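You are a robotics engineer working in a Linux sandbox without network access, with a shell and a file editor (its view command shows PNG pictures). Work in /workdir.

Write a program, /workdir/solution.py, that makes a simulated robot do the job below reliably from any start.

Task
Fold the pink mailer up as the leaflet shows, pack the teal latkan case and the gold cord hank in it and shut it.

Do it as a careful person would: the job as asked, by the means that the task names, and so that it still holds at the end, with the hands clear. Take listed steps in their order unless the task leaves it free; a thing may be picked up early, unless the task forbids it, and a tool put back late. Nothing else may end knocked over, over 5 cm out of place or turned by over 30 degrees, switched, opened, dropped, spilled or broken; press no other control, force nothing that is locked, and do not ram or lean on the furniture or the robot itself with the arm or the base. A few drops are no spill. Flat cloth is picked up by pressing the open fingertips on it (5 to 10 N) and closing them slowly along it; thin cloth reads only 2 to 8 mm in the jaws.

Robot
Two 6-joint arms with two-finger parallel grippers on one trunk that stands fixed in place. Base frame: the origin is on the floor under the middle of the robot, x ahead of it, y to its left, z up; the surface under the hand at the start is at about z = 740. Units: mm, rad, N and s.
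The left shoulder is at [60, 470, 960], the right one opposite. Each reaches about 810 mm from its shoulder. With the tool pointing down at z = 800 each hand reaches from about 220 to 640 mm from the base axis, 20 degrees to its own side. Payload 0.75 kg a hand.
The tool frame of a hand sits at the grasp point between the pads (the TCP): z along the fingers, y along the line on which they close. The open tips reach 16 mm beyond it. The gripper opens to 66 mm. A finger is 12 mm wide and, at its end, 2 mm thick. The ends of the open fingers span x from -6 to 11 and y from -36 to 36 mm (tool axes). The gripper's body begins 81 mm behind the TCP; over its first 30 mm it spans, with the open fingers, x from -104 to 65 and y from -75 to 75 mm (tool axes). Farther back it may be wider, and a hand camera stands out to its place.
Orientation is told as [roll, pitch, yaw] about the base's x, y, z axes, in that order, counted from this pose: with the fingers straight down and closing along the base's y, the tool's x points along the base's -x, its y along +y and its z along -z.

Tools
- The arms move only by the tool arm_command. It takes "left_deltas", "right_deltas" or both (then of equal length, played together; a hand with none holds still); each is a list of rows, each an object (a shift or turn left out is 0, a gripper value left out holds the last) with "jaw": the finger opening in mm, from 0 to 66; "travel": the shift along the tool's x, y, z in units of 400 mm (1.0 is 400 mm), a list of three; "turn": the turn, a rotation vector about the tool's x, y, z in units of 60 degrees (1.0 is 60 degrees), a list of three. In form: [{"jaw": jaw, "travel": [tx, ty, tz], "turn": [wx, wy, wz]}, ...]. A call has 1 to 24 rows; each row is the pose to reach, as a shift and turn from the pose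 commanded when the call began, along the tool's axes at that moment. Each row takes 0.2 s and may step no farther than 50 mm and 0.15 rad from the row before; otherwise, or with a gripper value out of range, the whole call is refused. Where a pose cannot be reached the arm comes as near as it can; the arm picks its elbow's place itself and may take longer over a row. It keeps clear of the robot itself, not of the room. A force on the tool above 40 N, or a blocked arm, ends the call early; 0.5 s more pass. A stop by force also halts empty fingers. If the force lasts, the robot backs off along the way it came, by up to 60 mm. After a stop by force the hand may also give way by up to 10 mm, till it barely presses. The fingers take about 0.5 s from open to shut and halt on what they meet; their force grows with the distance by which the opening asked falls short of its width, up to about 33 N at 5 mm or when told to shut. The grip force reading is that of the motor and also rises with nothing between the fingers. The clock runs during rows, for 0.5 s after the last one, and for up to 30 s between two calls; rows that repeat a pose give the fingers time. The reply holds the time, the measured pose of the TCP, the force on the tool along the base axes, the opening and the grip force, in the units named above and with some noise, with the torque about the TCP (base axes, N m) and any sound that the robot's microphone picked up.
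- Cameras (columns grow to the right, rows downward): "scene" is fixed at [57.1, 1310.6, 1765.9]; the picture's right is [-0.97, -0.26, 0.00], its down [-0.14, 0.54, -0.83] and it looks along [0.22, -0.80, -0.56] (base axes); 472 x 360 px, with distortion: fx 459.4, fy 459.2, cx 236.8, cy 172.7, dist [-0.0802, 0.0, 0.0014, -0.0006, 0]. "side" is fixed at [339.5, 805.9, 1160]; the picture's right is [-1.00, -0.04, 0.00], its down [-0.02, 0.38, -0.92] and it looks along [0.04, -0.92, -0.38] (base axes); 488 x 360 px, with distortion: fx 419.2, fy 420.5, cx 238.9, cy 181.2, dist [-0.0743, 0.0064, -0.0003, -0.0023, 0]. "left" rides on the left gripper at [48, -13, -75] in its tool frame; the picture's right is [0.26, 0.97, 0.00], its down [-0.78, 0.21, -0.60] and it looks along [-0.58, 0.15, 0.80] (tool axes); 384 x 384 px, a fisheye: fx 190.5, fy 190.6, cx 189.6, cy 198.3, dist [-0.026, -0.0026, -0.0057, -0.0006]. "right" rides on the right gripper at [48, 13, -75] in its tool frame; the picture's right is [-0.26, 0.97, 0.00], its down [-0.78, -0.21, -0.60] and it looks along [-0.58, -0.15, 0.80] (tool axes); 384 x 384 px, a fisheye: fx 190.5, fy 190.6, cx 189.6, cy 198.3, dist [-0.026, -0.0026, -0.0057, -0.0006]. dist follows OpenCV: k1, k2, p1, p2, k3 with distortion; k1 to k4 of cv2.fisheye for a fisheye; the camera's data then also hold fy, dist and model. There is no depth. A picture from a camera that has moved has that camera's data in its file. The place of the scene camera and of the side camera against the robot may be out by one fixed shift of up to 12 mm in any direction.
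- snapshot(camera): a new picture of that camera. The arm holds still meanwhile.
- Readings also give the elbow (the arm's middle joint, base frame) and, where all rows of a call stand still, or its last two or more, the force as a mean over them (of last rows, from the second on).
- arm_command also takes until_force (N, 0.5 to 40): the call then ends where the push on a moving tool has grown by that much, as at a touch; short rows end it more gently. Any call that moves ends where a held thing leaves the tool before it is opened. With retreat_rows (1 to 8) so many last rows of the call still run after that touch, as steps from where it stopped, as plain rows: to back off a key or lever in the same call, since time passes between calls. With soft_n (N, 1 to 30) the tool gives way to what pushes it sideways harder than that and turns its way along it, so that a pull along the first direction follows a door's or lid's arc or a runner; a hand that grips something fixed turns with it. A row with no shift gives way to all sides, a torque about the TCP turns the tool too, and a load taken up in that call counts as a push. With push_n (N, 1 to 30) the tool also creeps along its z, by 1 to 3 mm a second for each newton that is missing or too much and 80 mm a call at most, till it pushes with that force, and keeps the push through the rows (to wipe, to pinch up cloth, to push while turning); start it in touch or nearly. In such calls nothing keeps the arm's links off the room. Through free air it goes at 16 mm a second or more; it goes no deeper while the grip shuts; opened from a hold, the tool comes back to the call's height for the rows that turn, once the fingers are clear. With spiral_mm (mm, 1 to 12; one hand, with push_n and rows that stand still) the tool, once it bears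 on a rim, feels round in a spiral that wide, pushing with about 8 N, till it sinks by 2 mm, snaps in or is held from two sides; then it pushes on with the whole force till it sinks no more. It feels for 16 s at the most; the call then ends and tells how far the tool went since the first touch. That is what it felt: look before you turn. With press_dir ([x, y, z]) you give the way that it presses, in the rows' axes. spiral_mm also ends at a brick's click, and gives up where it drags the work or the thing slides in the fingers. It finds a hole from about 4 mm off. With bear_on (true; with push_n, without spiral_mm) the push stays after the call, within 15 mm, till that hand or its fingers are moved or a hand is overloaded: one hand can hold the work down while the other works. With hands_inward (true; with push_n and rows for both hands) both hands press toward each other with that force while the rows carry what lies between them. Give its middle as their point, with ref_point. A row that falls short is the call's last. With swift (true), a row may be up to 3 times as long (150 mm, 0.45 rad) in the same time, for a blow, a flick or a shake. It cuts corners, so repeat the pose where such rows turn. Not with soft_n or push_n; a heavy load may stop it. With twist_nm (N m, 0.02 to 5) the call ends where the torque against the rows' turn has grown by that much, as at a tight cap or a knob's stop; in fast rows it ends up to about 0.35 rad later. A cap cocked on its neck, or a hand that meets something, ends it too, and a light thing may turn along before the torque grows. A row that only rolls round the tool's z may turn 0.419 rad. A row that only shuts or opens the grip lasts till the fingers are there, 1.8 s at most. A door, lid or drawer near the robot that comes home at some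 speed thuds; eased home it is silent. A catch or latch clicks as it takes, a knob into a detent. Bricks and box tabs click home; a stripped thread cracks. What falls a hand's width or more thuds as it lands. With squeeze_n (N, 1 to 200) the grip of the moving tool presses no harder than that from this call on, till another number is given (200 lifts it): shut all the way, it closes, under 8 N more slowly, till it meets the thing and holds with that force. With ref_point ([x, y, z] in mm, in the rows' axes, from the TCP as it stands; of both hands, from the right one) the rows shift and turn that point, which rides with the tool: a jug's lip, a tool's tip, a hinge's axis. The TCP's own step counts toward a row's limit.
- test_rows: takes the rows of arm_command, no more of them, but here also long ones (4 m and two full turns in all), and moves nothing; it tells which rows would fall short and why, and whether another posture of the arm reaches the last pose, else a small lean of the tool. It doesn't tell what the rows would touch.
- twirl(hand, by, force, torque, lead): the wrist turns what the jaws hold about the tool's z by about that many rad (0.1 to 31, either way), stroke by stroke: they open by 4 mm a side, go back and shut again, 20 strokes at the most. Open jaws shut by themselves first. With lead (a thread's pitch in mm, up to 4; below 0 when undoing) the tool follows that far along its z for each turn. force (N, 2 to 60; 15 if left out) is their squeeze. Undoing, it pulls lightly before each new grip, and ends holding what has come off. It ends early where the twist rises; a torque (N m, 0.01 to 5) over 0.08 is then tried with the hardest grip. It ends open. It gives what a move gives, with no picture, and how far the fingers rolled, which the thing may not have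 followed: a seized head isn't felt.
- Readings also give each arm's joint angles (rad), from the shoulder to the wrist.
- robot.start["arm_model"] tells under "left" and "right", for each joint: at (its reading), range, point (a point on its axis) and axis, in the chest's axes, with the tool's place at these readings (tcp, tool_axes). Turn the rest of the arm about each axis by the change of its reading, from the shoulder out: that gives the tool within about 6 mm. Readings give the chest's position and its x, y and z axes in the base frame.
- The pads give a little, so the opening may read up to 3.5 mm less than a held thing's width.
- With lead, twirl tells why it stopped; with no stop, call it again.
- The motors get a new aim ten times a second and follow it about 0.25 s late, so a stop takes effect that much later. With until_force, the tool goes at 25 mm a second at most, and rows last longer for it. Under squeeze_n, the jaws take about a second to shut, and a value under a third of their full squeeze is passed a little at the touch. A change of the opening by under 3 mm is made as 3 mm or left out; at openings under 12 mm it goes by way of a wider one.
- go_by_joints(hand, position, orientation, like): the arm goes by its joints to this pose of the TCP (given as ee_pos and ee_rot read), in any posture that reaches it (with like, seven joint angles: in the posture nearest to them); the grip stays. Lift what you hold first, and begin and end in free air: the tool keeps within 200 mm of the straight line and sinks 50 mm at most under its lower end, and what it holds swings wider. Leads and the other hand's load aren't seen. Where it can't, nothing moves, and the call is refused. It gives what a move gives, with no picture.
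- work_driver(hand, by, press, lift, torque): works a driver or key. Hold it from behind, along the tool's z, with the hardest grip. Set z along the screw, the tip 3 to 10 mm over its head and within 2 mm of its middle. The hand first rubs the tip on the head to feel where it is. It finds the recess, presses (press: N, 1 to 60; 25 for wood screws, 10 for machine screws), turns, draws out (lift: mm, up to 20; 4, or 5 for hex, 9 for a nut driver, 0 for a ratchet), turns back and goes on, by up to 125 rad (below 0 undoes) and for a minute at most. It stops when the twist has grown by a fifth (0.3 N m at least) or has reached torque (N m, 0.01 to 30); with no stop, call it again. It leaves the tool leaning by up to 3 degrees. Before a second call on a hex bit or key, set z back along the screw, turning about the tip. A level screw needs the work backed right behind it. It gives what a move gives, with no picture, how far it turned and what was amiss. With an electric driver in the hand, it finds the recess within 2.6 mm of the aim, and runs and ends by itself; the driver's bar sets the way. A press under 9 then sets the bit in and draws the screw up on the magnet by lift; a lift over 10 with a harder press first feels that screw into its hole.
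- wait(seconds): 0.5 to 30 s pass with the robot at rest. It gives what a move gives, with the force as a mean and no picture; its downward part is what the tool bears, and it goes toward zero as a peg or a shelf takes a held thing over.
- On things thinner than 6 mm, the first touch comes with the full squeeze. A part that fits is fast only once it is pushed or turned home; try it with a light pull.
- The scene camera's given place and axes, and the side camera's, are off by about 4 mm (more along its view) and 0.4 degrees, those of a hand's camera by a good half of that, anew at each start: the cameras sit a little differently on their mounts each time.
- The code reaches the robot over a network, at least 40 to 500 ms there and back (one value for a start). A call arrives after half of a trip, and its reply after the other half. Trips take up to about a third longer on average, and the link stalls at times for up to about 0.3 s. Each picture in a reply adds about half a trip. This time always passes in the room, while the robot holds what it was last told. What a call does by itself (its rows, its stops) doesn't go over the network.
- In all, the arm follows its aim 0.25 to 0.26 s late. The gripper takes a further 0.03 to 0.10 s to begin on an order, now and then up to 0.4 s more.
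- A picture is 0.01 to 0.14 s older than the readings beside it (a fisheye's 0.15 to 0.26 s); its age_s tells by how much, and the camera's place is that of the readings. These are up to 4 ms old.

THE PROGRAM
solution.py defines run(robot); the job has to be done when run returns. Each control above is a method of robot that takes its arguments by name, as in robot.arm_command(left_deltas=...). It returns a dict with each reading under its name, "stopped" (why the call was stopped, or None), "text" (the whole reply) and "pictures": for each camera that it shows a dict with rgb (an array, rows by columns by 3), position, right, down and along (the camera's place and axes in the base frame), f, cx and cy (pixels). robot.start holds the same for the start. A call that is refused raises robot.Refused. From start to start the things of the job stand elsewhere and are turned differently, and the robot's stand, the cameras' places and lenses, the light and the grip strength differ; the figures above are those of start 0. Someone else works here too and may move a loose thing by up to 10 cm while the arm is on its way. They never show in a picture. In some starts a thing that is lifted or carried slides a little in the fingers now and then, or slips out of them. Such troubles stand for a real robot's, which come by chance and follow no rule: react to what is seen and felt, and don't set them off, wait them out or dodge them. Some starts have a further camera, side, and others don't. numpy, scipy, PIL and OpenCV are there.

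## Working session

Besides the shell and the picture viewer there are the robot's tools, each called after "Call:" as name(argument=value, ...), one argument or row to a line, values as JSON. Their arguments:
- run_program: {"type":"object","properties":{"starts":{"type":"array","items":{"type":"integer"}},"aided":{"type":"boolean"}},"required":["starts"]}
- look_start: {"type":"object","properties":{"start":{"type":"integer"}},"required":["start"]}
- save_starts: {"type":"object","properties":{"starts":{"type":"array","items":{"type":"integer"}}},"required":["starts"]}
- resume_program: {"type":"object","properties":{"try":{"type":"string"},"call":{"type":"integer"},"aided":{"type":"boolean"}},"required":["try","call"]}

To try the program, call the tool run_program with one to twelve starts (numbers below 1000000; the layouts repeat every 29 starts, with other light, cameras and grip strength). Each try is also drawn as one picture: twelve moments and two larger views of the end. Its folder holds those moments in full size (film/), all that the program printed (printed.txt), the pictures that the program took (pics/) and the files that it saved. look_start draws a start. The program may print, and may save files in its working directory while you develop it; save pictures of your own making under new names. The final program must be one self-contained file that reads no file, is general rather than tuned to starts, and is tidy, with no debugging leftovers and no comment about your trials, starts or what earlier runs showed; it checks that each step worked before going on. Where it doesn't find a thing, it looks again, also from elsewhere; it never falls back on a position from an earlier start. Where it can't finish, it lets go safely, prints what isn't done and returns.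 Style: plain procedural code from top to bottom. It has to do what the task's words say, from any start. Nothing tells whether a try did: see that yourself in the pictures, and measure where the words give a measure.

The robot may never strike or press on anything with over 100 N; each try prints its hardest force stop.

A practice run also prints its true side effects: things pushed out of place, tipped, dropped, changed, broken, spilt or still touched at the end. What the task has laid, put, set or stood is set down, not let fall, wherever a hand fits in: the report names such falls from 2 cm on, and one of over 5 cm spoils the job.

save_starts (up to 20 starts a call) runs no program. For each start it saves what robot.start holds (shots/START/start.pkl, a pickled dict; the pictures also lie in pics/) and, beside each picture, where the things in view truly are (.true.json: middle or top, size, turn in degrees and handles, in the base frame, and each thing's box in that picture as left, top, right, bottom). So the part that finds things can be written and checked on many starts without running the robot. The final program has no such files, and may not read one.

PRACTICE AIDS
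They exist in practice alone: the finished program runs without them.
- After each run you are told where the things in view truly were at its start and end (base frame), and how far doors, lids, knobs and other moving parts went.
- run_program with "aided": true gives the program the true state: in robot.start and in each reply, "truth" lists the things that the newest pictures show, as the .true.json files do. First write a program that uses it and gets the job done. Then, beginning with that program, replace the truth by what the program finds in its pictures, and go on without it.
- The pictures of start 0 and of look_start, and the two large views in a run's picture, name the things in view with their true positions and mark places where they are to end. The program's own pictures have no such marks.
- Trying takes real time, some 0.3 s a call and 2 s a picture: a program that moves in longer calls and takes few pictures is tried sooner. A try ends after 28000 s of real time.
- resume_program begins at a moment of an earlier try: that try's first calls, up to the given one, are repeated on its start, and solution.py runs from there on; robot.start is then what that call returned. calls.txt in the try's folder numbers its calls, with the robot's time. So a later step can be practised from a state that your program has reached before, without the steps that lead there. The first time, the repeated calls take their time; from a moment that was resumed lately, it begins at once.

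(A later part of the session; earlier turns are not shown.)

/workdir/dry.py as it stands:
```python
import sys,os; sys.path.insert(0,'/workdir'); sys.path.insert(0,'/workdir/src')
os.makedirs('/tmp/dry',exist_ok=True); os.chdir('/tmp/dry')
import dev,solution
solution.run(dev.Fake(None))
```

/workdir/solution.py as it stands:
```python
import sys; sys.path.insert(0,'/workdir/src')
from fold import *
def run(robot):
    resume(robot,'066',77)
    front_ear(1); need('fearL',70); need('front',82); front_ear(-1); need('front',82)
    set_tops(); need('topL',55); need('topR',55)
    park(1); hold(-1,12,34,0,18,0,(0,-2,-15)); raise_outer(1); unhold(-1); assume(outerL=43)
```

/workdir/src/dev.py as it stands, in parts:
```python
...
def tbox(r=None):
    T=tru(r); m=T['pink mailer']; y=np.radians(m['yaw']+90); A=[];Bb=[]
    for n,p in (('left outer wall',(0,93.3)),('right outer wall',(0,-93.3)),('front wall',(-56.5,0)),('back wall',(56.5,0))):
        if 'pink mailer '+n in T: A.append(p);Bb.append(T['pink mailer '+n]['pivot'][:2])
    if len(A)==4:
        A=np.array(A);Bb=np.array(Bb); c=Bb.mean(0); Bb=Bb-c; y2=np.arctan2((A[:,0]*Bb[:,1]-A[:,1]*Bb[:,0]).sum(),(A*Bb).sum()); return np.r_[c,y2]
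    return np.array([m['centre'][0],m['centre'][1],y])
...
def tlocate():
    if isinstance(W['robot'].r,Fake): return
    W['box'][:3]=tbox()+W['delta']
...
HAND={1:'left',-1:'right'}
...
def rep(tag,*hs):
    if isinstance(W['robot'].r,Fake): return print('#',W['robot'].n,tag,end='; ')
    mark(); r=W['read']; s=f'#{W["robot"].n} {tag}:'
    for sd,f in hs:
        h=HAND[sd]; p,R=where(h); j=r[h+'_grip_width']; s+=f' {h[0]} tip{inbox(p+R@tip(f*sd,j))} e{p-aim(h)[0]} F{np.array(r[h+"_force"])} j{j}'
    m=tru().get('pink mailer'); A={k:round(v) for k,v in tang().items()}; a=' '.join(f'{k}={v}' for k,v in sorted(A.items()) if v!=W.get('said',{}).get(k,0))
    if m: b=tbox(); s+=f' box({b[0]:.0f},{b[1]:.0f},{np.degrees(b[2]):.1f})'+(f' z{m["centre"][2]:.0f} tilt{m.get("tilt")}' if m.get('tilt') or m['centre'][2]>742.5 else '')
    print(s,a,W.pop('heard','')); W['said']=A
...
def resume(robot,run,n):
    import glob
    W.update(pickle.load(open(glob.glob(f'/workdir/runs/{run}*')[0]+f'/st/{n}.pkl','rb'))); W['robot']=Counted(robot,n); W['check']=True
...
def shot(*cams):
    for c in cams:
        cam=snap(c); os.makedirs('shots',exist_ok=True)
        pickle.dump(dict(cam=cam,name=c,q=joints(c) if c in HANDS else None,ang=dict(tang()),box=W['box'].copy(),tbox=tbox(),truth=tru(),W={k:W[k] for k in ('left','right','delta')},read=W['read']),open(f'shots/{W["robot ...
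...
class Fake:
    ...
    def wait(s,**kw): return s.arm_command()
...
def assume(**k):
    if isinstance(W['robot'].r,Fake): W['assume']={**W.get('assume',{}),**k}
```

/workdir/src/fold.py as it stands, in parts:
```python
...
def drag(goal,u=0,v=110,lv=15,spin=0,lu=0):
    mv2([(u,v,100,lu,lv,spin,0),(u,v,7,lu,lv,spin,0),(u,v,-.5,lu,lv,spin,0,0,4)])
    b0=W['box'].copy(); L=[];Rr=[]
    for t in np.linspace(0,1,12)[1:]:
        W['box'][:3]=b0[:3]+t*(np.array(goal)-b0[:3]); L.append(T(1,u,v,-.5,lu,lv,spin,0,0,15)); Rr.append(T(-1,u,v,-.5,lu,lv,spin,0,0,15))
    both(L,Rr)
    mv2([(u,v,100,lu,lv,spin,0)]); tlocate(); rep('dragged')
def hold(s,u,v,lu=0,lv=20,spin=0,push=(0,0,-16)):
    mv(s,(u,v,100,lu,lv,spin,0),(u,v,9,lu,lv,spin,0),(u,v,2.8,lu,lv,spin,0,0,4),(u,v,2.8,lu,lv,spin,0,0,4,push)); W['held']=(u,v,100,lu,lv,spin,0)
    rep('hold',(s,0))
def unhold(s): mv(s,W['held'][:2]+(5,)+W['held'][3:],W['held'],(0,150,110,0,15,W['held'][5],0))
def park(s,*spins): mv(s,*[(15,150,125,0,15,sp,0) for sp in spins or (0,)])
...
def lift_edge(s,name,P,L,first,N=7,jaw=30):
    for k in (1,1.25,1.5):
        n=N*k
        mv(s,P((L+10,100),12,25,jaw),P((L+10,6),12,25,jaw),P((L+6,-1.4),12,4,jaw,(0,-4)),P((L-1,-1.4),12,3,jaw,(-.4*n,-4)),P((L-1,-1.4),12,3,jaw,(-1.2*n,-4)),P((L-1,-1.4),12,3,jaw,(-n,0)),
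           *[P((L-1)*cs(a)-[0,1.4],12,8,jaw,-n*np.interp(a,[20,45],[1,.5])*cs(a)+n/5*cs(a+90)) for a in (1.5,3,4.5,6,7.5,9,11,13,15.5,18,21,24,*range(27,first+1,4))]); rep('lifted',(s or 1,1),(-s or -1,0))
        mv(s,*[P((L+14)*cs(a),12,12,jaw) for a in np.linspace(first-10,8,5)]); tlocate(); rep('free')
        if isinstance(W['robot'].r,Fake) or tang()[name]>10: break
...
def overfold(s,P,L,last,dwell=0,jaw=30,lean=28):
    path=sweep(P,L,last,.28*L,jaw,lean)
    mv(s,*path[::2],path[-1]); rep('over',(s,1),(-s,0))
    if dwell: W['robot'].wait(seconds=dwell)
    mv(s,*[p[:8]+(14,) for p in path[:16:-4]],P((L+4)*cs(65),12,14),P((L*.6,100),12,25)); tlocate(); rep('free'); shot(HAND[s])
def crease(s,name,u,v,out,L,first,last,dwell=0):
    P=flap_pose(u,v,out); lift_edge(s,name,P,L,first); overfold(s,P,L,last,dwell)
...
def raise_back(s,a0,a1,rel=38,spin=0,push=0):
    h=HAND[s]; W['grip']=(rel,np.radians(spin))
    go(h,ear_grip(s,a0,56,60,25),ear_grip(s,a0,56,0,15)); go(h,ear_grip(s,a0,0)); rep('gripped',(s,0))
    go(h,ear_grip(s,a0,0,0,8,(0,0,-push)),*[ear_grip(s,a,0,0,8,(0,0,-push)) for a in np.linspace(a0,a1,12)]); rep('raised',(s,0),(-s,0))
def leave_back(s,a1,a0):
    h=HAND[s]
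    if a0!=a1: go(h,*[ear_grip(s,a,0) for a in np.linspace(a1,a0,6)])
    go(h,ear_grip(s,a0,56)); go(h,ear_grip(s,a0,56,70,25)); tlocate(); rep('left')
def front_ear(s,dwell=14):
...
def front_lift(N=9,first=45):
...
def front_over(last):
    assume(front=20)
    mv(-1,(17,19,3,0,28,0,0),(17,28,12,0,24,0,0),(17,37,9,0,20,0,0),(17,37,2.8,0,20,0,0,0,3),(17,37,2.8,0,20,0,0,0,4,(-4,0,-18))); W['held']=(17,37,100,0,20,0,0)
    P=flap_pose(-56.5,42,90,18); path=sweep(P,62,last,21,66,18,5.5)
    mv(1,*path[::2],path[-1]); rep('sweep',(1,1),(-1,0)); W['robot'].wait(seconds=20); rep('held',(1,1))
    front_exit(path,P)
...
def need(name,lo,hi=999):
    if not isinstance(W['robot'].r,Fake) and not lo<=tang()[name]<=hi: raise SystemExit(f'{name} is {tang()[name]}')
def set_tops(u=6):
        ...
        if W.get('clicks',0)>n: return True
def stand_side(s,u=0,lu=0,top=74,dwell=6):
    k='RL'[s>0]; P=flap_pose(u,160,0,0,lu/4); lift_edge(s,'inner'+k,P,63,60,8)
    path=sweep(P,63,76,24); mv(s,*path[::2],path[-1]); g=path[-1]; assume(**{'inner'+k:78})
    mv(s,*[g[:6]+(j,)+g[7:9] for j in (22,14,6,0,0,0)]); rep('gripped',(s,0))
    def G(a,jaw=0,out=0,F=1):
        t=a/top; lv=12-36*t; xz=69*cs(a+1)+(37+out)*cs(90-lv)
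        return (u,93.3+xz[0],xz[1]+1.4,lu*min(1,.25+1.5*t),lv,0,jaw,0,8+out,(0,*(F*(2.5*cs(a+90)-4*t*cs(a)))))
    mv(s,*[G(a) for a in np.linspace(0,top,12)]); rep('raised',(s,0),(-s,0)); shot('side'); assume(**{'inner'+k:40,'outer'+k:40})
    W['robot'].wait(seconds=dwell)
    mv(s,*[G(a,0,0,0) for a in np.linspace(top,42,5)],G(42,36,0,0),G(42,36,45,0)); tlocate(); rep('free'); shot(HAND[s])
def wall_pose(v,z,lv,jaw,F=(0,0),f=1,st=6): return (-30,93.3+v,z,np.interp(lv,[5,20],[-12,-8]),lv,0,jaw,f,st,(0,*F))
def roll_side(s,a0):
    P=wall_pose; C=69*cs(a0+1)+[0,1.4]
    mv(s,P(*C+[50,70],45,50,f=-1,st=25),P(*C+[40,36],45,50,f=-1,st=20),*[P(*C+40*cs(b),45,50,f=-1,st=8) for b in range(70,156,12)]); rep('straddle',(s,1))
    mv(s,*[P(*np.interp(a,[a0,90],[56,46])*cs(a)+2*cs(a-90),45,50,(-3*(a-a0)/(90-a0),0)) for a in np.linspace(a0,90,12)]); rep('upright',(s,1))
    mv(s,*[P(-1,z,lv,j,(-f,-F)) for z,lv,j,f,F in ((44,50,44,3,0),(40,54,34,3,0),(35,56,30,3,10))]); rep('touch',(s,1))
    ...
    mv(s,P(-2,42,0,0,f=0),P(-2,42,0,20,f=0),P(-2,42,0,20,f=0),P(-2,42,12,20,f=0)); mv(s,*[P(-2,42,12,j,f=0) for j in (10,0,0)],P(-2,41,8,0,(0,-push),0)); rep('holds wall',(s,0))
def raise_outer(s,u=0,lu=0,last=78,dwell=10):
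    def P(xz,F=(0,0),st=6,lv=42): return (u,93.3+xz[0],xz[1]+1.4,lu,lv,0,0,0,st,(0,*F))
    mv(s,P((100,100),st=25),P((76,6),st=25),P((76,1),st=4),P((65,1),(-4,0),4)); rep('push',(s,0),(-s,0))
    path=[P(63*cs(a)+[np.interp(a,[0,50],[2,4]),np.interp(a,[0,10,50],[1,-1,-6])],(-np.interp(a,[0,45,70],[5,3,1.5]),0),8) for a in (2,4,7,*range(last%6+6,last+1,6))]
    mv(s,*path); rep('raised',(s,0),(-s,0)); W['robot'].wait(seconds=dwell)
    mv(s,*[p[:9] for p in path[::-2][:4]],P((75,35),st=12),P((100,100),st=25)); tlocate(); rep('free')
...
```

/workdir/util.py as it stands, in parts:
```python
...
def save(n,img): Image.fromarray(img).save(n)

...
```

Call:
resume_program(
  try="066_start18",
  call=77,
  aided=true,
)

```text
start 18: the program crashed; ended at 336 s after 25 calls; force stops 1, the hardest at 46 N; side effects: order box right inner is still touched; order box left side is still touched; order box left roll is still touched; order box left inner is still touched; picture: runs/067_start18/film.png
truly, at the start (base frame, mm): pink mailer middle [314.0, 49.0, 741.0], turned -91.0 degrees; teal latkan case middle [396.0, 345.0, 749.0], turned 25.0 degrees; pink mailer inside top [318.0, 49.0, 743.0], turned -91.0 degrees; gold cord hank middle [410.0, -287.0, 748.0], turned -156.0 degrees; pink mailer left back ear middle [404.0, 162.0, 741.0], turned to 0.0 degrees (shut 90.0, open 0.0); pink mailer left outer wall middle [317.0, 174.0, 741.0], turned to -0.0 degrees (shut 90.0, open 0.0); pink mailer left wall top middle [318.0, 209.0, 741.0], turned to 0.0 degrees (shut 90.0, open 0.0); pink mailer left inner wall middle [319.0, 243.0, 741.0], turned to 0.0 degrees (shut 90.0, open 0.0); pink mailer left lid wing middle [492.0, 150.0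, 741.0], turned to 0.0 degrees (shut 90.0, open 0.0); pink mailer back wall middle [402.0, 47.0, 741.0], turned to -0.0 degrees (shut 90.0, open 0.0); pink mailer left front ear middle [231.0, 166.0, 741.0], turned to -0.0 degrees (shut 90.0, open 0.0); pink mailer lid middle [489.0, 45.0, 741.0], turned to -0.0 degrees (shut 90.0, open 0.0); pink mailer right outer wall middle [311.0, -76.0, 741.0], turned to -0.0 degrees (shut 90.0, open 0.0); pink mailer right wall top middle [310.0, -111.0, 741.0], turned to 0.0 degrees (shut 90.0, open 0.0); pink mailer right front ear middle [225.0, -64.0, 741.0], turned to -0.0 degrees (shut 90.0, open 0.0); pink mailer right inner wall middle [309.0, -145.0, 741.0], turned to 0.0 degrees (shut 90.0, open 0.0)
truly, at the end (base frame, mm): pink mailer middle [360.0, 33.0, 742.0], turned -92.0 degrees; teal latkan case middle [396.0, 345.0, 749.0], turned 25.0 degrees; pink mailer inside top [364.0, 33.0, 743.0], turned -92.0 degrees; gold cord hank middle [410.0, -287.0, 748.0], turned -156.0 degrees; pink mailer right inner wall middle [354.0, -156.0, 759.0], turned to 29.0 degrees (shut 90.0, open 0.0); pink mailer left wall top middle [364.0, 182.0, 776.0], turned to 44.2 degrees (shut 90.0, open 0.0); pink mailer left outer wall middle [363.0, 154.0, 757.0], turned to 29.8 degrees (shut 90.0, open 0.0); pink mailer left inner wall middle [364.0, 184.0, 810.0], turned to 13.6 degrees (shut 90.0, open 0.0); pink mailer right wall top middle [355.0, -127.0, 742.0], turned to 4.0 degrees (shut 90.0, open 0.0); pink mailer left front ear middle [327.0, 124.0, 774.0], turned to 88.7 degrees (shut 90.0, open 0.0); pink mailer left back ear middle [432.0, 120.0, 778.0], turned to 91.6 degrees (shut 90.0, open 0.0); pink mailer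 right outer wall middle [356.0, -92.0, 741.0], turned to -0.1 degrees (shut 90.0, open 0.0); pink mailer right front ear middle [323.0, -57.0, 774.0], turned to 87.0 degrees (shut 90.0, open 0.0); pink mailer right back ear middle [427.0, -62.0, 778.0], turned to 83.3 degrees (shut 90.0, open 0.0); pink mailer front wall middle [300.0, 34.0, 773.0], turned to 84.3 degrees (shut 90.0, open 0.0); pink mailer back wall middle [443.0, 31.0, 757.0], turned to 30.1 degrees (shut 90.0, open 0.0)
truly, parts that move: pink mailer left back ear turns from 90 (shut) to 0 (open) degrees: 0 at the start, 0 to 91.6 on the way, 91.6 at the end; pink mailer left outer wall turns from 90 (shut) to 0 (open) degrees: -0 at the start, -0 to 44.2 on the way, 29.8 at the end; pink mailer left wall top turns from 90 (shut) to 0 (open) degrees: 0 at the start, -0.4 to 44.5 on the way, 44.2 at the end; pink mailer left inner wall turns from 90 (shut) to 0 (open) degrees: 0 at the start, -0.3 to 30.2 on the way, 13.6 at the end; pink mailer left lid wing turns from 90 (shut) to 0 (open) degrees: 0 at the start, 0 to 1.4 on the way, 1.3 at the end; pink mailer back wall turns from 90 (shut) to 0 (open) degrees: -0 at the start, -0 to 30.5 on the way, 30.1 at the end; pink mailer left front ear turns from 90 (shut) to 0 (open) degrees: -0 at the start, -22.2 to 149.9 on the way, 88.7 at the end; pink mailer lid turns from 90 (shut) to 0 (open) degrees: -0 at the start, -0.3 to -0 on the way, -0.3 at the end
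42.9] e[-1.1  1.  -1. ] F[-2.1 -4.2  0.6] j55.5 box(386,4,-5.0) fearR=102 front=82 
#93 pushed: r tip[-36.3 -62.4  42.8] e[-0.8 -0.2 -1.2] F[-3.8 -5.1  0.2] j24.9 l tip[-22.5  29.8   2.8] e[-2.3  0.  -0. ] F[-3.6  7.8 22.6] j0.0 box(386,4,-5.0) fearR=146 
#94 held: box(386,4,-4.8) front=83 

   near at #96 of 12 rows: {'hands eye': (10, 6)}
#97 free: box(386,1,-2.0) z764 tilt23 fearR=87 front=84 
#99 lifted: l tip[  4.9 192.3  49.5] e[-1.   0.4 -2.8] F[-0.7  3.8 -0.5] j30.6 r tip[   4.2 -191.    49.1] e[-1.7  0.7 -3.2] F[-2.2 -4.5 -0.6] j30.3 box(380,-4,-2.0) innerL=30 innerR=24 outerL=6 outerR=12 topL=18 topR=22 
#100 free: box(356,2,-1.0) z747 tilt6 innerL=11 innerR=6 outerL=0 outerR=0 topL=4 topR=4 wingL=1 

   near at #102 of 12 rows: {'l eye-innerL': (-12, 6)}
STOPPED stopped in row 12 (right hand): the force on the tool passed its limit
Traceback (most recent call last):
  File "solution.py", line 6, in run
    set_tops(); need('topL',55); need('topR',55)
    ~~~~~~~~^^
  File "/workdir/src/fold.py", line 94, in set_tops
    mv(0,Q(142,25,8,28),Q(142,8,6,27),Q(142,2.8,4,27,0,0,3),Q(142,2.8,4,27,14)); rep('planted',*LR); assume(innerL=30,topL=80,innerR=30,topR=80)
    ~~^^^^^^^^^^^^^^^^^^^^^^^^^^^^^^^^^^^^^^^^^^^^^^^^^^^^^^^^^^^^^^^^^^^^^^^^^
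  File "/workdir/src/dev.py", line 32, in mv
    def mv(s,*pts,**kw): return go(HAND[s],*[T(s,*p) for p in pts],**kw) if s else mv2(pts,**kw)
                                                                                   ~~~^^^^^^^^^^
  File "/workdir/src/dev.py", line 33, in mv2
    def mv2(L,Rr=None,**kw): return both([T(1,*p) for p in L],[T(-1,*p) for p in (Rr or L)],**kw)
                                    ~~~~^^^^^^^^^^^^^^^^^^^^^^^^^^^^^^^^^^^^^^^^^^^^^^^^^^^^^^^^^
  File "/workdir/src/motion.py", line 70, in both
    def both(L,Rr,step=25,**kw): return play({'left':route('left',L,step),'right':route('right',Rr,step)},**kw)
                                        ~~~~^^^^^^^^^^^^^^^^^^^^^^^^^^^^^^^^^^^^^^^^^^^^^^^^^^^^^^^^^^^^^^^^^^^
  File "/workdir/src/motion.py", line 57, in play
    raise Stopped(r['stopped'])
motion.Stopped: stopped in row 12 (right hand): the force on the tool passed its limit at 46 N (the readings are from after the stop); the commanded pose is now the measured one
```

```bash
cd /workdir && grep -E "^#" runs/067*/printed.txt | cut -c1-230 | head -9; ls runs/067*/film; sed -n 84,99p runs/067*/calls.txt | tr '\n' ';'
```

```text
#79 hold: r tip[-21.6 -30.2   2. ] e[-1.5 -0.1 -0.8] F[ 3.   3.3 24.1] j0.0 box(384,6,-3.4) fearL=-9 fearR=-9 front=86 
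#82 half: l tip[-29.6  90.1  43.4] e[-0.4 -0.  -0.6] F[-2.3  4.6  1.1] j55.5 box(385,4,-5.0) fearL=110 front=80 
#83 pushed: l tip[-37.1  62.4  43.5] e[-1.4  0.5 -0.4] F[-2.8  2.3 -0.2] j24.9 r tip[-20.6 -30.2   2.5] e[-0.5 -0.1 -0.3] F[-4.6 -7.2 22.4] j0.0 box(385,4,-5.0) fearL=150 front=81 
#84 held: box(385,4,-5.0) front=83 
#87 free: box(385,4,-5.0) fearL=89 front=85 
#89 hold: l tip[-22.4  30.8   2.4] e[-2.3  0.9 -0.4] F[ 1.7 -0.5 25.5] j0.0 box(386,4,-5.0)  
#92 half: r tip[-30.4 -89.3  42.9] e[-1.1  1.  -1. ] F[-2.1 -4.2  0.6] j55.5 box(386,4,-5.0) fearR=102 front=82 
#93 pushed: r tip[-36.3 -62.4  42.8] e[-0.8 -0.2 -1.2] F[-3.8 -5.1  0.2] j24.9 l tip[-22.5  29.8   2.8] e[-2.3  0.  -0. ] F[-3.6  7.8 22.6] j0.0 box(386,4,-5.0) fearR=146 
#94 held: box(386,4,-4.8) front=83 
00_184s.png
01_205s.png
02_222s.png
03_222s.png
04_235s.png
05_261s.png
06_276s.png
07_290s.png
08_308s.png
09_308s.png
10_324s.png
11_336s.png
84 260.9 s wait;85 263.8 s arm_command;86 267.2 s arm_command;87 271.4 s arm_command;88 275.6 s arm_command;89 279.4 s arm_command;90 281.0 s arm_command;91 285.8 s arm_command;92 287.4 s arm_command;93 290.1 s arm_command;94 305.1 s wait;95 308.0 s arm_command;96 311.5 s arm_command;97 315.7 s arm_command;98 319.6 s arm_command;99 324.2 s arm_command;
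```

```bash
cd /workdir && cat film.py; python3 - <<'E'
from PIL import Image
import glob
fs=sorted(glob.glob('/workdir/runs/067*/film/*.png'))[8:12]
ims=[Image.open(f).convert('RGB') for f in fs]; print([i.size for i in ims])
w,h=ims[0].size
m=Image.new('RGB',(2*w,2*h))
for i,im in enumerate(ims): m.paste(im,(i%2*w,i//2*h))
m.save('/workdir/v/m.png')
E
```

```text
import sys,glob
from util import *
run=glob.glob(f'/workdir/runs/{sys.argv[1]}*')[0]; fs=sorted(glob.glob(run+'/film/*.png')); ims=[]
sel=[int(x) for x in sys.argv[2].split(',')] if len(sys.argv)>2 else range(len(fs))
for i in sel:
    f=fs[i]; im=np.array(Image.open(f).convert('RGB')); h,w=im.shape[:2]; im=up(im[int(h*.25):int(h*.72),int(w*.3):int(w*.72)],480/(w*.42)); im=(255*(im/255.)**.8).astype(np.uint8)
    cv2.putText(im,os.path.basename(f)[:-4],(3,14),0,.5,(255,255,0),1); ims.append(im)
n=min(4,len(ims)); ims+=[ims[0]*0]*(-len(ims)%n)
save('/workdir/v/m.png',np.vstack([np.hstack(ims[i:i+n]) for i in range(0,len(ims),n)]))
[(640, 400), (640, 400), (640, 400), (640, 400)]
```

View /workdir/v/m.png

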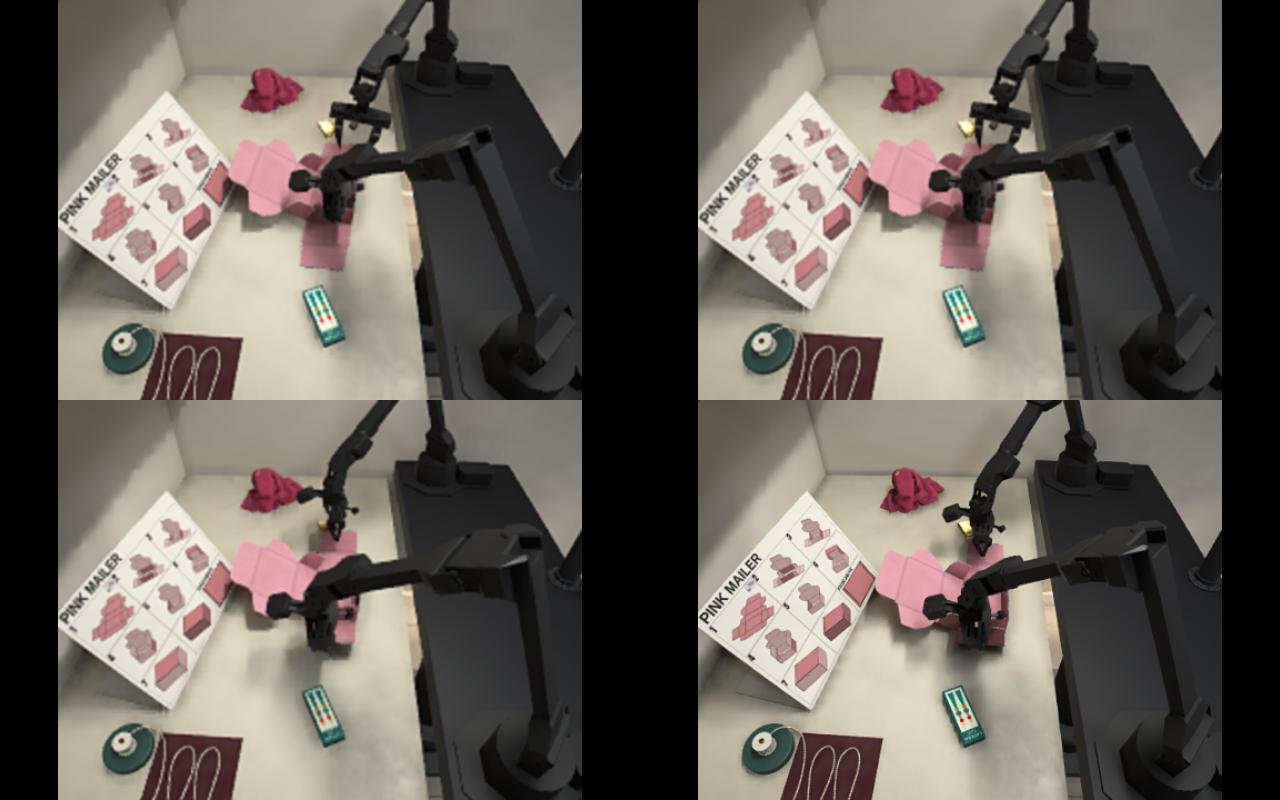

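```bash
cd /workdir
grep -n "" runs/019*/solution.py | cut -c1-220; grep -E "^#" runs/019*/printed.txt | cut -c1-200 | head -24
```

```text
1:import sys; sys.path.insert(0,'/workdir/src')
2:from fold import *
3:def run(robot):
4:    resume(robot,'009',14); W['delta']=W['box'][:3]-tbox()
5:    drag([295,10,0])
6:    for s in (1,-1):
7:        k='L' if s>0 else 'R'
8:        park(s); hold(-s,30,48,0,14,press=7); crease(s,'bear'+k,84,90,0,51,56,184,6); assume(**{'bear'+k:92}); unhold(-s)
9:    hold(1,-8,40,-15,15,press=8); raise_back(-1,0,80); assume(back=33); leave_back(-1,80,45); unhold(1); park(-1); shot('left','right','side')
10:    drag([372,5,0],-5,105,12,0,-5)
11:    park(1,0,90); hold(-1,33,34,0,22,press=11); crease(1,'front',-56.5,40,90,62,52,184,5,66,18,18,13); shot('side'); assume(front=92)
12:    mv(-1,W['held']); hold(-1,18,30,5,press=7); front_ear(1); assume(fearL=92); unhold(-1); park(1,0); park(-1,0,90)
13:    hold(1,18,30,5,press=7); front_ear(-1); assume(fearR=92); unhold(1); park(-1,0); shot('left','right','side')
14:    for s in (1,-1):
15:        k='L' if s>0 else 'R'
16:        park(s); hold(-s,10,-20,4,15,press=7); crease(s,'inner'+k,10,160,0,63,64,180); unhold(-s); assume(**{'inner'+k:76,'top'+k:9})
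#17 dragged: box(307,10,-0.6)  
#20 push: l tip[ 86.  142.9   0.6] e[2.2 8.7 0.7] F[-8.1 16.5 11.3] j31.8 r tip[ 28.8 -46.6   2.3] e[-1.2  1.3  6.4] F[-3.8 -8.4 15.2] j0.0 box(309,13,-1.2)  
#21 lifted: l tip[ 88.6 127.9  36.8] e[ 4.7  9.9 -1.9] F[-1.3 10.1  5.1] j31.2 box(310,13,-1.9) bearL=45 
#22 free: box(310,14,-2.0) bearL=19 
#25 over: l tip[88.1 50.9  9. ] e[ 3.8 -2.5 10.3] F[-7.8 12.7 17. ] j30.3 r tip[ 28.6 -48.2   2.4] e[0.6 2.  6.6] F[-2.2 -7.  13.8] j0.0 box(312,14,-2.5) bearL=172 
#27 free: box(313,14,-3.1) bearL=92 
#32 push: r tip[  86.3 -142.4   -0.2] e[ 2.  -8.4 -0.1] F[ -8.6 -15.5  10.1] j31.5 l tip[28.8 45.2  3.1] e[-1.3 -2.6  7.3] F[-5.8  9.2 16.4] j0.0 box(313,11,-3.1)  
#33 lifted: r tip[  87.9 -126.5   36.8] e[ 3.6 -8.6 -2. ] F[ -3.2 -11.3   6. ] j31.2 box(314,11,-2.4) bearR=45 
#34 free: box(314,10,-2.5) bearR=18 
#37 over: r tip[ 85.9 -51.2   7.9] e[1.9 2.1 9.2] F[ -8.8 -13.7  16.6] j30.6 l tip[29.1 47.8  3.3] e[ 0.1 -3.2  7.5] F[-2.1  6.1 15.9] j0.0 box(315,10,-1.9) bearR=172 
#39 free: box(316,10,-1.3) bearR=90 
#44 gripped: r tip[ 84.5 -97.1  19.3] e[ 2.4 -2.8 -1.7] F[-6.5 -4.1  1.7] j1.8 box(318,4,-1.5) bearR=78 
#45 raised: r tip[  44.  -100.4   26.8] e[ 2.4 -6.  -3.1] F[ 1.7 -3.   1.9] j1.8 l tip[-6.  32.6  5.1] e[ 1.7 -7.  10.1] F[-2.7  5.7 14.3] j0.0 box(316,2,-2.8) back=79 bearR=79 
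#48 left: box(317,2,-2.5) back=33 bearR=83 
#56 dragged: box(376,2,-1.0) back=30 
#59 push: l tip[-115.2   37.6    1.3] e[-7.4 -2.7  1. ] F[-10.2   6.6  11.5] j66.0 r tip[ 39.5 -30.6   3.2] e[ 6.3  3.  11.3] F[-4.8 -5.6 12.7] j0.0 box(382,9,-1.5)  
#60 lifted: l tip[-93.8  41.3  41.9] e[-0.5  1.2 -3.4] F[-0.6  1.6 -2.5] j66.0 box(386,10,-2.9)  
#61 free: box(386,10,-2.9)  
#63 push: l tip[-115.6   37.4    1.6] e[-11.8  -2.7   1.3] F[-12.8   8.5  10.6] j66.0 r tip[ 34.9 -38.    3.6] e[10.   3.  11.7] F[-0.3 -2.8 11.4] j0.0 box(390,10,-3.4)  
#64 lifted: l tip[-92.9  41.8  41.2] e[ 0.5  1.5 -3.9] F[-1.9  0.1 -2.9] j66.0 box(397,10,-6.7)  
#65 free: box(397,10,-6.7)  
#67 push: l tip[-113.1   36.6    2. ] e[-13.4  -2.7   1.4] F[-16.3  12.1  15.5] j66.0 r tip[ 30.1 -38.4   2.7] e[13.6  0.2 10.8] F[ 3.3 -3.   8.5] j0.0 box(403,7,-7.3)  
#68 lifted: l tip[-93.1  42.4  41.6] e[ 0.4  1.9 -3.5] F[-0.4  1.3 -1.9] j66.0 box(412,6,-11.7)  
#69 free: box(412,6,-11.7)  
```

```bash
cd /workdir && python3 - <<'E'
s=open('src/fold.py').read()
a=s.index('def stand_side'); b=s.index('def wall_pose'); s=s[:a]+s[b:]
a=s.index('def roll_side'); b=s.index('def raise_outer'); s=s[:a]+s[b:]
s=s.replace("tlocate(); rep('free'); shot(HAND[s])","tlocate(); rep('free')")
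s+='''def back_ears():
    for s in (1,-1):
        k='RL'[s>0]
        park(s); hold(-s,30,48,0,14); crease(s,'bear'+k,84,90,0,51,56,184,6); assume(**{'bear'+k:92}); unhold(-s); need('bear'+k,75)
def back_set():
    raise_back(-1,0,90,38,0,10); assume(back=45); W['robot'].wait(seconds=15); rep('dwell'); leave_back(-1,90,56); park(-1); need('back',38)
'''
open('src/fold.py','w').write(s)
E
cat > solution.py <<'E'
import sys; sys.path.insert(0,'/workdir/src')
from fold import *
def run(robot):
    resume(robot,'009',14); W['delta']=W['box'][:3]-tbox()
    drag([300,10,0]); back_ears(); back_set()
    drag([374,3,0],-5,105,12,0,-5)
    park(1,0,90); front_lift(); need('front',8); front_over(140); need('front',82)
    front_ear(1); need('fearL',70); need('front',82); front_ear(-1); need('front',82)
    set_tops(); need('topL',55); need('topR',55)
    park(1); hold(-1,12,34,0,18,0,(0,-2,-15)); raise_outer(1); unhold(-1); assume(outerL=43)
E
python3 dry.py 2>&1 | grep -E "near|Error"
```

```text
   near at #69 of 3 rows: {'r fing-front': (-8, 2)}
   near at #71 of 3 rows: {'r eye-front': (5, 0)}
   near at #75 of 12 rows: {'hands eye': (10, 6)}
   near at #79 of 3 rows: {'l fing-front': (-8, 2)}
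   near at #81 of 3 rows: {'l eye-front': (5, 0)}
   near at #85 of 12 rows: {'hands eye': (10, 6)}
   near at #94 of 10 rows: {'l fing-fearL': (0, 4), 'r fing-fearR': (0, 4)}
```

Call:
resume_program(
  try="009_start18",
  call=14,
  aided=true,
)

```text
start 18: the program crashed; ended at 140 s after 32 calls; force stops 0; side effects: none; picture: runs/068_start18/film.png
truly, at the start (base frame, mm): pink mailer middle [314.0, 49.0, 741.0], turned -91.0 degrees; teal latkan case middle [396.0, 345.0, 749.0], turned 25.0 degrees; pink mailer inside top [318.0, 49.0, 743.0], turned -91.0 degrees; gold cord hank middle [410.0, -287.0, 748.0], turned -156.0 degrees; pink mailer left back ear middle [404.0, 162.0, 741.0], turned to 0.0 degrees (shut 90.0, open 0.0); pink mailer left outer wall middle [317.0, 174.0, 741.0], turned to -0.0 degrees (shut 90.0, open 0.0); pink mailer left wall top middle [318.0, 209.0, 741.0], turned to 0.0 degrees (shut 90.0, open 0.0); pink mailer left inner wall middle [319.0, 243.0, 741.0], turned to 0.0 degrees (shut 90.0, open 0.0); pink mailer left lid wing middle [492.0, 150.0, 741.0], turned to 0.0 degrees (shut 90.0, open 0.0); pink mailer back wall middle [402.0, 47.0, 741.0], turned to -0.0 degrees (shut 90.0, open 0.0); pink mailer left front ear middle [231.0, 166.0, 741.0], turned to -0.0 degrees (shut 90.0, open 0.0); pink mailer lid middle [489.0, 45.0, 741.0], turned to -0.0 degrees (shut 90.0, open 0.0); pink mailer right outer wall middle [311.0, -76.0, 741.0], turned to -0.0 degrees (shut 90.0, open 0.0); pink mailer right wall top middle [310.0, -111.0, 741.0], turned to 0.0 degrees (shut 90.0, open 0.0); pink mailer right front ear middle [225.0, -64.0, 741.0], turned to -0.0 degrees (shut 90.0, open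 0.0); pink mailer right inner wall middle [309.0, -145.0, 741.0], turned to 0.0 degrees (shut 90.0, open 0.0)
truly, at the end (base frame, mm): pink mailer middle [264.0, -14.0, 742.0], turned -79.0 degrees; teal latkan case middle [396.0, 345.0, 749.0], turned 25.0 degrees; pink mailer inside top [268.0, -13.0, 743.0], turned -79.0 degrees; gold cord hank middle [410.0, -287.0, 748.0], turned -156.0 degrees; pink mailer left back ear middle [332.0, 92.0, 767.0], turned to 88.6 degrees (shut 90.0, open 0.0); pink mailer right wall top middle [295.0, -171.0, 742.0], turned to 0.1 degrees (shut 90.0, open 0.0); pink mailer right outer wall middle [288.0, -137.0, 742.0], turned to 0.2 degrees (shut 90.0, open 0.0); pink mailer right inner wall middle [301.0, -204.0, 742.0], turned to 0.1 degrees (shut 90.0, open 0.0); pink mailer right back ear middle [367.0, -88.0, 767.0], turned to 83.4 degrees (shut 90.0, open 0.0); pink mailer left wall top middle [233.0, 143.0, 742.0], turned to 0.3 degrees (shut 90.0, open 0.0); pink mailer left inner wall middle [227.0, 177.0, 742.0], turned to 0.3 degrees (shut 90.0, open 0.0); pink mailer left lid wing middle [415.0, 123.0, 742.0], turned to 0.4 degrees (shut 90.0, open 0.0); pink mailer left outer wall middle [240.0, 109.0, 742.0], turned to 0.1 degrees (shut 90.0, open 0.0); pink mailer right front ear middle [201.0, -143.0, 742.0], turned to 0.9 degrees (shut 90.0, open 0.0); pink mailer back wall middle [351.0, 3.0, 742.0], turned to 0.2 degrees (shut 90.0, open 0.0); pink mailer right lid wing middle [456.0, -84.0, 742.0], turned to 0.1 degrees (shut 90.0, open 0.0)
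truly, parts that move: pink mailer left back ear turns from 90 (shut) to 0 (open) degrees: 0 at the start, 0 to 172 on the way, 88.6 at the end; pink mailer left outer wall turns from 90 (shut) to 0 (open) degrees: -0 at the start, -0 to 0.4 on the way, 0.1 at the end; pink mailer left wall top turns from 90 (shut) to 0 (open) degrees: 0 at the start, 0 to 0.3 on the way, 0.3 at the end; pink mailer left inner wall turns from 90 (shut) to 0 (open) degrees: 0 at the start, 0 to 0.3 on the way, 0.3 at the end; pink mailer left lid wing turns from 90 (shut) to 0 (open) degrees: 0 at the start, 0 to 0.5 on the way, 0.4 at the end; pink mailer back wall turns from 90 (shut) to 0 (open) degrees: -0 at the start, -9.7 to 14.8 on the way, 0.2 at the end; pink mailer left front ear turns from 90 (shut) to 0 (open) degrees: -0 at the start, -0 to -0 on the way, 0 at the end; pink mailer lid turns from 90 (shut) to 0 (open) degrees: -0 at the start, -0.8 to 8.5 on the way, -0.1 at the end
#17 dragged: box(312,12,-0.8)  
#19 hold: r tip[ 26.7 -48.4   2.5] e[-3.3 -0.3 -0.3] F[-1.1 -1.  28. ] j0.0 box(312,12,-0.8)  
#21 lifted: l tip[ 85.2 125.7  36.6] e[ 1.4  6.1 -4.4] F[-3.5 11.2  5.8] j31.2 r tip[ 27.2 -49.3   2.4] e[-2.7 -1.2 -0.4] F[ 1.4 -0.8 27. ] j0.0 box(312,11,-1.2) bearL=44 
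#22 free: box(312,11,-1.2) bearL=17 
#24 over: l tip[85.8 52.8  8.6] e[ 1.7 -0.6  9.9] F[-11.1  17.4  22.6] j30.3 r tip[ 27.3 -48.4   2.5] e[-2.2 -1.  -0.3] F[ 0.3 -2.7 27.4] j0.0 box(313,10,-1.8) bearL=172 
#26 free: box(314,10,-2.5) bearL=88 
#29 hold: l tip[26.5 46.6  2.4] e[-3.5 -1.3 -0.4] F[ 1.8 -3.4 28.1] j0.0 box(316,10,-2.5)  
#31 lifted: r tip[  84.5 -126.5   34.8] e[ 0.5 -6.6 -6.4] F[ -6.2 -13.7   7.7] j31.5 l tip[27.  47.7  2.4] e[-3.  -0.2 -0.4] F[ 1.5 -0.7 27.4] j0.0 box(316,10,-1.9) bearR=42 
#32 free: box(316,10,-1.9) bearR=17 
#34 over: r tip[ 85.7 -52.8   7.8] e[1.7 0.5 9.2] F[-11.4 -16.6  23.3] j30.6 l tip[26.2 49.   2.9] e[-2.3  0.8  0.1] F[ 0.7  1.9 28.7] j0.0 box(316,10,-1.5) bearR=172 
#36 free: box(318,11,-0.9) bearR=86 
#39 gripped: r tip[ 83.7 -97.   16.9] e[ 1.6 -2.6 -4.1] F[-7.1 -5.4  1.7] j1.8 box(318,5,-1.0) bearR=78 
#41 raised: r tip[ 38.8 -98.1  22.9] e[ 2.  -3.7 -4. ] F[3.9 2.6 8.6] j1.8 l tip[ -0.8 151.6 109.1] e[-0.7  1.5 -0.9] F[ 2.  -1.4 -0.8] j0.0 box(256,-14,9.0) back=14 bearR=90 lid=-1 
#42 dwell: box(253,-16,10.0) back=12 bearL=89 bearR=91 
#45 left: box(264,-14,11.0) back=0 bearR=83 lid=0 
back is 0.2
```

```bash
cd /workdir && python3 - <<'E'
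s=open('src/fold.py').read()
s=s.replace("raise_back(-1,0,90,38,0,10); assume(back=45); W['robot'].wait(seconds=15); rep('dwell'); leave_back(-1,90,56); park(-1); need('back',38)","hold(1,-8,44,-15,17); raise_back(-1,0,90,38,0,4); assume(back=45); W['robot'].wait(seconds=15); rep('dwell'); leave_back(-1,90,56); park(-1); unhold(1); tlocate(); rep('set'); need('back',38)")
open('src/fold.py','w').write(s)
s=open('solution.py').read()
s=s.replace("resume(robot,'009',14); W['delta']=W['box'][:3]-tbox()","resume(robot,'068',37); tlocate()").replace("drag([300,10,0]); back_ears(); back_set()","back_set()")
open('solution.py','w').write(s)
E
python3 dry.py 2>&1 | grep -E "near|Error"
```

```text
   near at #38 of 14 rows: {'l q4': (0.29, 10)}
   near at #53 of 3 rows: {'r rail-bearR': (5, 2)}
   near at #54 of 4 rows: {'r rail-bearR': (5, 0)}
   near at #55 of 6 rows: {'r rail-bearR': (5, 0)}
   near at #59 of 6 rows: {'r rail-bearR': (5, 0)}
   near at #60 of 7 rows: {'r rail-bearR': (5, 0)}
   near at #61 of 6 rows: {'r rail-bearR': (5, 0)}
   near at #62 of 13 rows: {'r rail-bearR': (5, 0)}
   near at #70 of 3 rows: {'r fing-front': (-8, 2)}
   near at #72 of 3 rows: {'r eye-front': (5, 0)}
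   near at #76 of 12 rows: {'hands eye': (10, 6)}
   near at #80 of 3 rows: {'l fing-front': (-8, 2)}
   near at #82 of 3 rows: {'l eye-front': (5, 0)}
   near at #86 of 12 rows: {'hands eye': (10, 6)}
   near at #95 of 10 rows: {'l fing-fearL': (0, 4), 'r fing-fearR': (0, 4)}
```

Call:
resume_program(
  try="068_start18",
  call=37,
  aided=true,
)

```text
start 18: the program crashed; ended at 364 s after 59 calls; force stops 0; side effects: none; picture: runs/069_start18/film.png
truly, at the start (base frame, mm): pink mailer middle [314.0, 49.0, 741.0], turned -91.0 degrees; teal latkan case middle [396.0, 345.0, 749.0], turned 25.0 degrees; pink mailer inside top [318.0, 49.0, 743.0], turned -91.0 degrees; gold cord hank middle [410.0, -287.0, 748.0], turned -156.0 degrees; pink mailer left back ear middle [404.0, 162.0, 741.0], turned to 0.0 degrees (shut 90.0, open 0.0); pink mailer left outer wall middle [317.0, 174.0, 741.0], turned to -0.0 degrees (shut 90.0, open 0.0); pink mailer left wall top middle [318.0, 209.0, 741.0], turned to 0.0 degrees (shut 90.0, open 0.0); pink mailer left inner wall middle [319.0, 243.0, 741.0], turned to 0.0 degrees (shut 90.0, open 0.0); pink mailer left lid wing middle [492.0, 150.0, 741.0], turned to 0.0 degrees (shut 90.0, open 0.0); pink mailer back wall middle [402.0, 47.0, 741.0], turned to -0.0 degrees (shut 90.0, open 0.0); pink mailer left front ear middle [231.0, 166.0, 741.0], turned to -0.0 degrees (shut 90.0, open 0.0); pink mailer lid middle [489.0, 45.0, 741.0], turned to -0.0 degrees (shut 90.0, open 0.0); pink mailer right outer wall middle [311.0, -76.0, 741.0], turned to -0.0 degrees (shut 90.0, open 0.0); pink mailer right wall top middle [310.0, -111.0, 741.0], turned to 0.0 degrees (shut 90.0, open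 0.0); pink mailer right front ear middle [225.0, -64.0, 741.0], turned to -0.0 degrees (shut 90.0, open 0.0); pink mailer right inner wall middle [309.0, -145.0, 741.0], turned to 0.0 degrees (shut 90.0, open 0.0)
truly, at the end (base frame, mm): pink mailer middle [386.0, -14.0, 742.0], turned -93.0 degrees; teal latkan case middle [396.0, 345.0, 749.0], turned 25.0 degrees; pink mailer inside top [390.0, -14.0, 743.0], turned -93.0 degrees; gold cord hank middle [420.0, -265.0, 748.0], turned -154.0 degrees; pink mailer right inner wall middle [377.0, -170.0, 779.0], turned to 28.0 degrees (shut 90.0, open 0.0); pink mailer left inner wall middle [396.0, 158.0, 773.0], turned to 51.9 degrees (shut 90.0, open 0.0); pink mailer right wall top middle [377.0, -171.0, 745.0], turned to 66.3 degrees (shut 90.0, open 0.0); pink mailer left wall top middle [395.0, 145.0, 743.0], turned to 19.9 degrees (shut 90.0, open 0.0); pink mailer right back ear middle [443.0, -109.0, 780.0], turned to 85.4 degrees (shut 90.0, open 0.0); pink mailer right front ear middle [347.0, -103.0, 773.0], turned to 87.2 degrees (shut 90.0, open 0.0); pink mailer right outer wall middle [379.0, -139.0, 742.0], turned to 0.0 degrees (shut 90.0, open 0.0); pink mailer left outer wall middle [393.0, 111.0, 742.0], turned to 0.0 degrees (shut 90.0, open 0.0); pink mailer left back ear middle [453.0, 73.0, 780.0], turned to 88.6 degrees (shut 90.0, open 0.0); pink mailer left front ear middle [358.0, 79.0, 773.0], turned to 87.8 degrees (shut 90.0, open 0.0); pink mailer right lid wing middle [525.0, -127.0, 820.0], turned to 0.1 degrees (shut 90.0, open 0.0); pink mailer left lid wing middle [537.0, 83.0, 819.0], turned to -1.0 degrees (shut 90.0, open 0.0)
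truly, parts that move: pink mailer left back ear turns from 90 (shut) to 0 (open) degrees: 0 at the start, 0 to 172 on the way, 88.6 at the end; pink mailer left outer wall turns from 90 (shut) to 0 (open) degrees: -0 at the start, -0.1 to 4.9 on the way, 0 at the end; pink mailer left wall top turns from 90 (shut) to 0 (open) degrees: 0 at the start, -0.8 to 37.9 on the way, 19.9 at the end; pink mailer left inner wall turns from 90 (shut) to 0 (open) degrees: 0 at the start, 0 to 93.3 on the way, 51.9 at the end; pink mailer left lid wing turns from 90 (shut) to 0 (open) degrees: 0 at the start, -1 to 0.1 on the way, -1 at the end; pink mailer back wall turns from 90 (shut) to 0 (open) degrees: -0 at the start, -0 to 89.1 on the way, 42.5 at the end; pink mailer left front ear turns from 90 (shut) to 0 (open) degrees: -0 at the start, -26.9 to 148.6 on the way, 87.8 at the end; pink mailer lid turns from 90 (shut) to 0 (open) degrees: -0 at the start, -6.5 to -0 on the way, -0.8 at the end
-1.1  0.1] F[-7.2  1.9  8.4] j31.2 box(382,-5,-0.9) fearL=-27 fearR=-27 front=146 
#67 free: box(382,-5,-1.2) fearL=-12 fearR=-12 front=87 
#69 hold: r tip[-24.  -29.    2.7] e[-3.9  1.  -0.1] F[ 2.1  2.8 22.2] j0.0 box(382,-4,-1.1)  

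   near at #70 of 3 rows: {'r fing-front': (-8, 2)}

   near at #72 of 3 rows: {'r eye-front': (5, 0)}
#72 half: l tip[-29.2  92.4  41.9] e[-0.   2.1 -2. ] F[-2.1  5.1  0.2] j55.5 box(384,-6,-3.1) fearL=104 front=79 
#73 pushed: l tip[-36.1  61.8  43.5] e[-0.7 -0.2 -0.5] F[-3.   4.   0.8] j25.2 r tip[-22.9 -30.3   2.3] e[-2.7 -0.2 -0.5] F[-5.9 -6.3 24.1] j0.0 box(384,-6,-3.1) fearL=149 front=81 
#74 held: box(384,-6,-3.1) front=84 

   near at #76 of 12 rows: {'hands eye': (10, 6)}
#77 free: box(385,-7,-3.0) fearL=88 
#79 hold: l tip[-21.   30.9   2.8] e[-1.   0.9  0. ] F[ 3.4 -3.  26.1] j0.0 box(385,-7,-3.1)  

   near at #80 of 3 rows: {'l fing-front': (-5, 2)}
#82 half: r tip[-30.3 -90.   43.4] e[-1.   0.4 -0.4] F[-2.1 -4.1  0.6] j55.5 box(385,-7,-3.1) fearR=101 front=82 
#83 pushed: r tip[-35.8 -61.6  43.4] e[-0.2  0.5 -0.6] F[-3.2 -3.8  1. ] j24.9 l tip[-21.6  30.8   2.3] e[-1.3  0.9 -0.5] F[-4.3  6.1 22.1] j0.0 box(385,-7,-3.1) fearR=146 front=83 
#84 held: box(386,-7,-2.8) fearR=147 front=85 

   near at #86 of 12 rows: {'hands eye': (10, 6)}
#87 free: box(386,-8,-3.0) fearR=87 front=86 
#89 lifted: l tip[  6.6 198.4  50.1] e[ 1.   6.2 -2.3] F[-3.1  7.5  3.7] j30.9 r tip[   6.7 -194.2   52.6] e[ 0.6 -2.2  0.4] F[-3.4 -8.3  6. ] j30.9 box(387,-9,-3.0) innerL=41 innerR=49 topL=12 topR=9 
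#90 free: box(387,-10,-3.0) innerL=17 innerR=21 topL=-1 topR=1 
#92 planted: l tip[  6.7 172.1   0.5] e[ 0.9  2.5 -0.4] F[ 5.9 -2.6 20.6] j28.2 r tip[   6.3 -170.8    0.4] e[ 0.3 -1.3 -0.6] F[ 5.1  1.8 21. ] j27.9 box(388,-13,-4.0) innerL=57 innerR=59 topL=14 topR=16 

   near at #93 of 24 rows: {'l fing-fearL': (-1, 20), 'r fing-fearR': (-1, 23)}
#93 pushed: l tip[  7.8 156.1   8.9] e[1.8 2.1 1.1] F[-2.4 22.1 22.3] j13.8 r tip[   5.1 -155.     7. ] e[-0.8 -1.8 -0.6] F[ -4.6 -23.   20. ] j12.0 box(387,-13,-4.0) fearR=90 innerL=93 innerR=20 topL=37 topR=109 
#94 dwell: l tip[  8.3 155.7   9.4] e[2.2 1.6 1.4] F[ 0.6 21.3 23. ] j13.8 r tip[   6.3 -154.4    7.8] e[ 0.3 -1.3  0.2] F[ -3.1 -20.3  21.4] j11.7 box(387,-13,-4.0) bearR=84 fearR=91 innerR=16 topL=38 topR=112 

   near at #95 of 10 rows: {'l fing-fearL': (-2, 0), 'r fing-bearR': (0, 0)}
#96 open: box(386,-14,-3.0) bearR=85 fearR=87 innerL=52 innerR=28 topL=20 topR=66 
topL is 19.9
```

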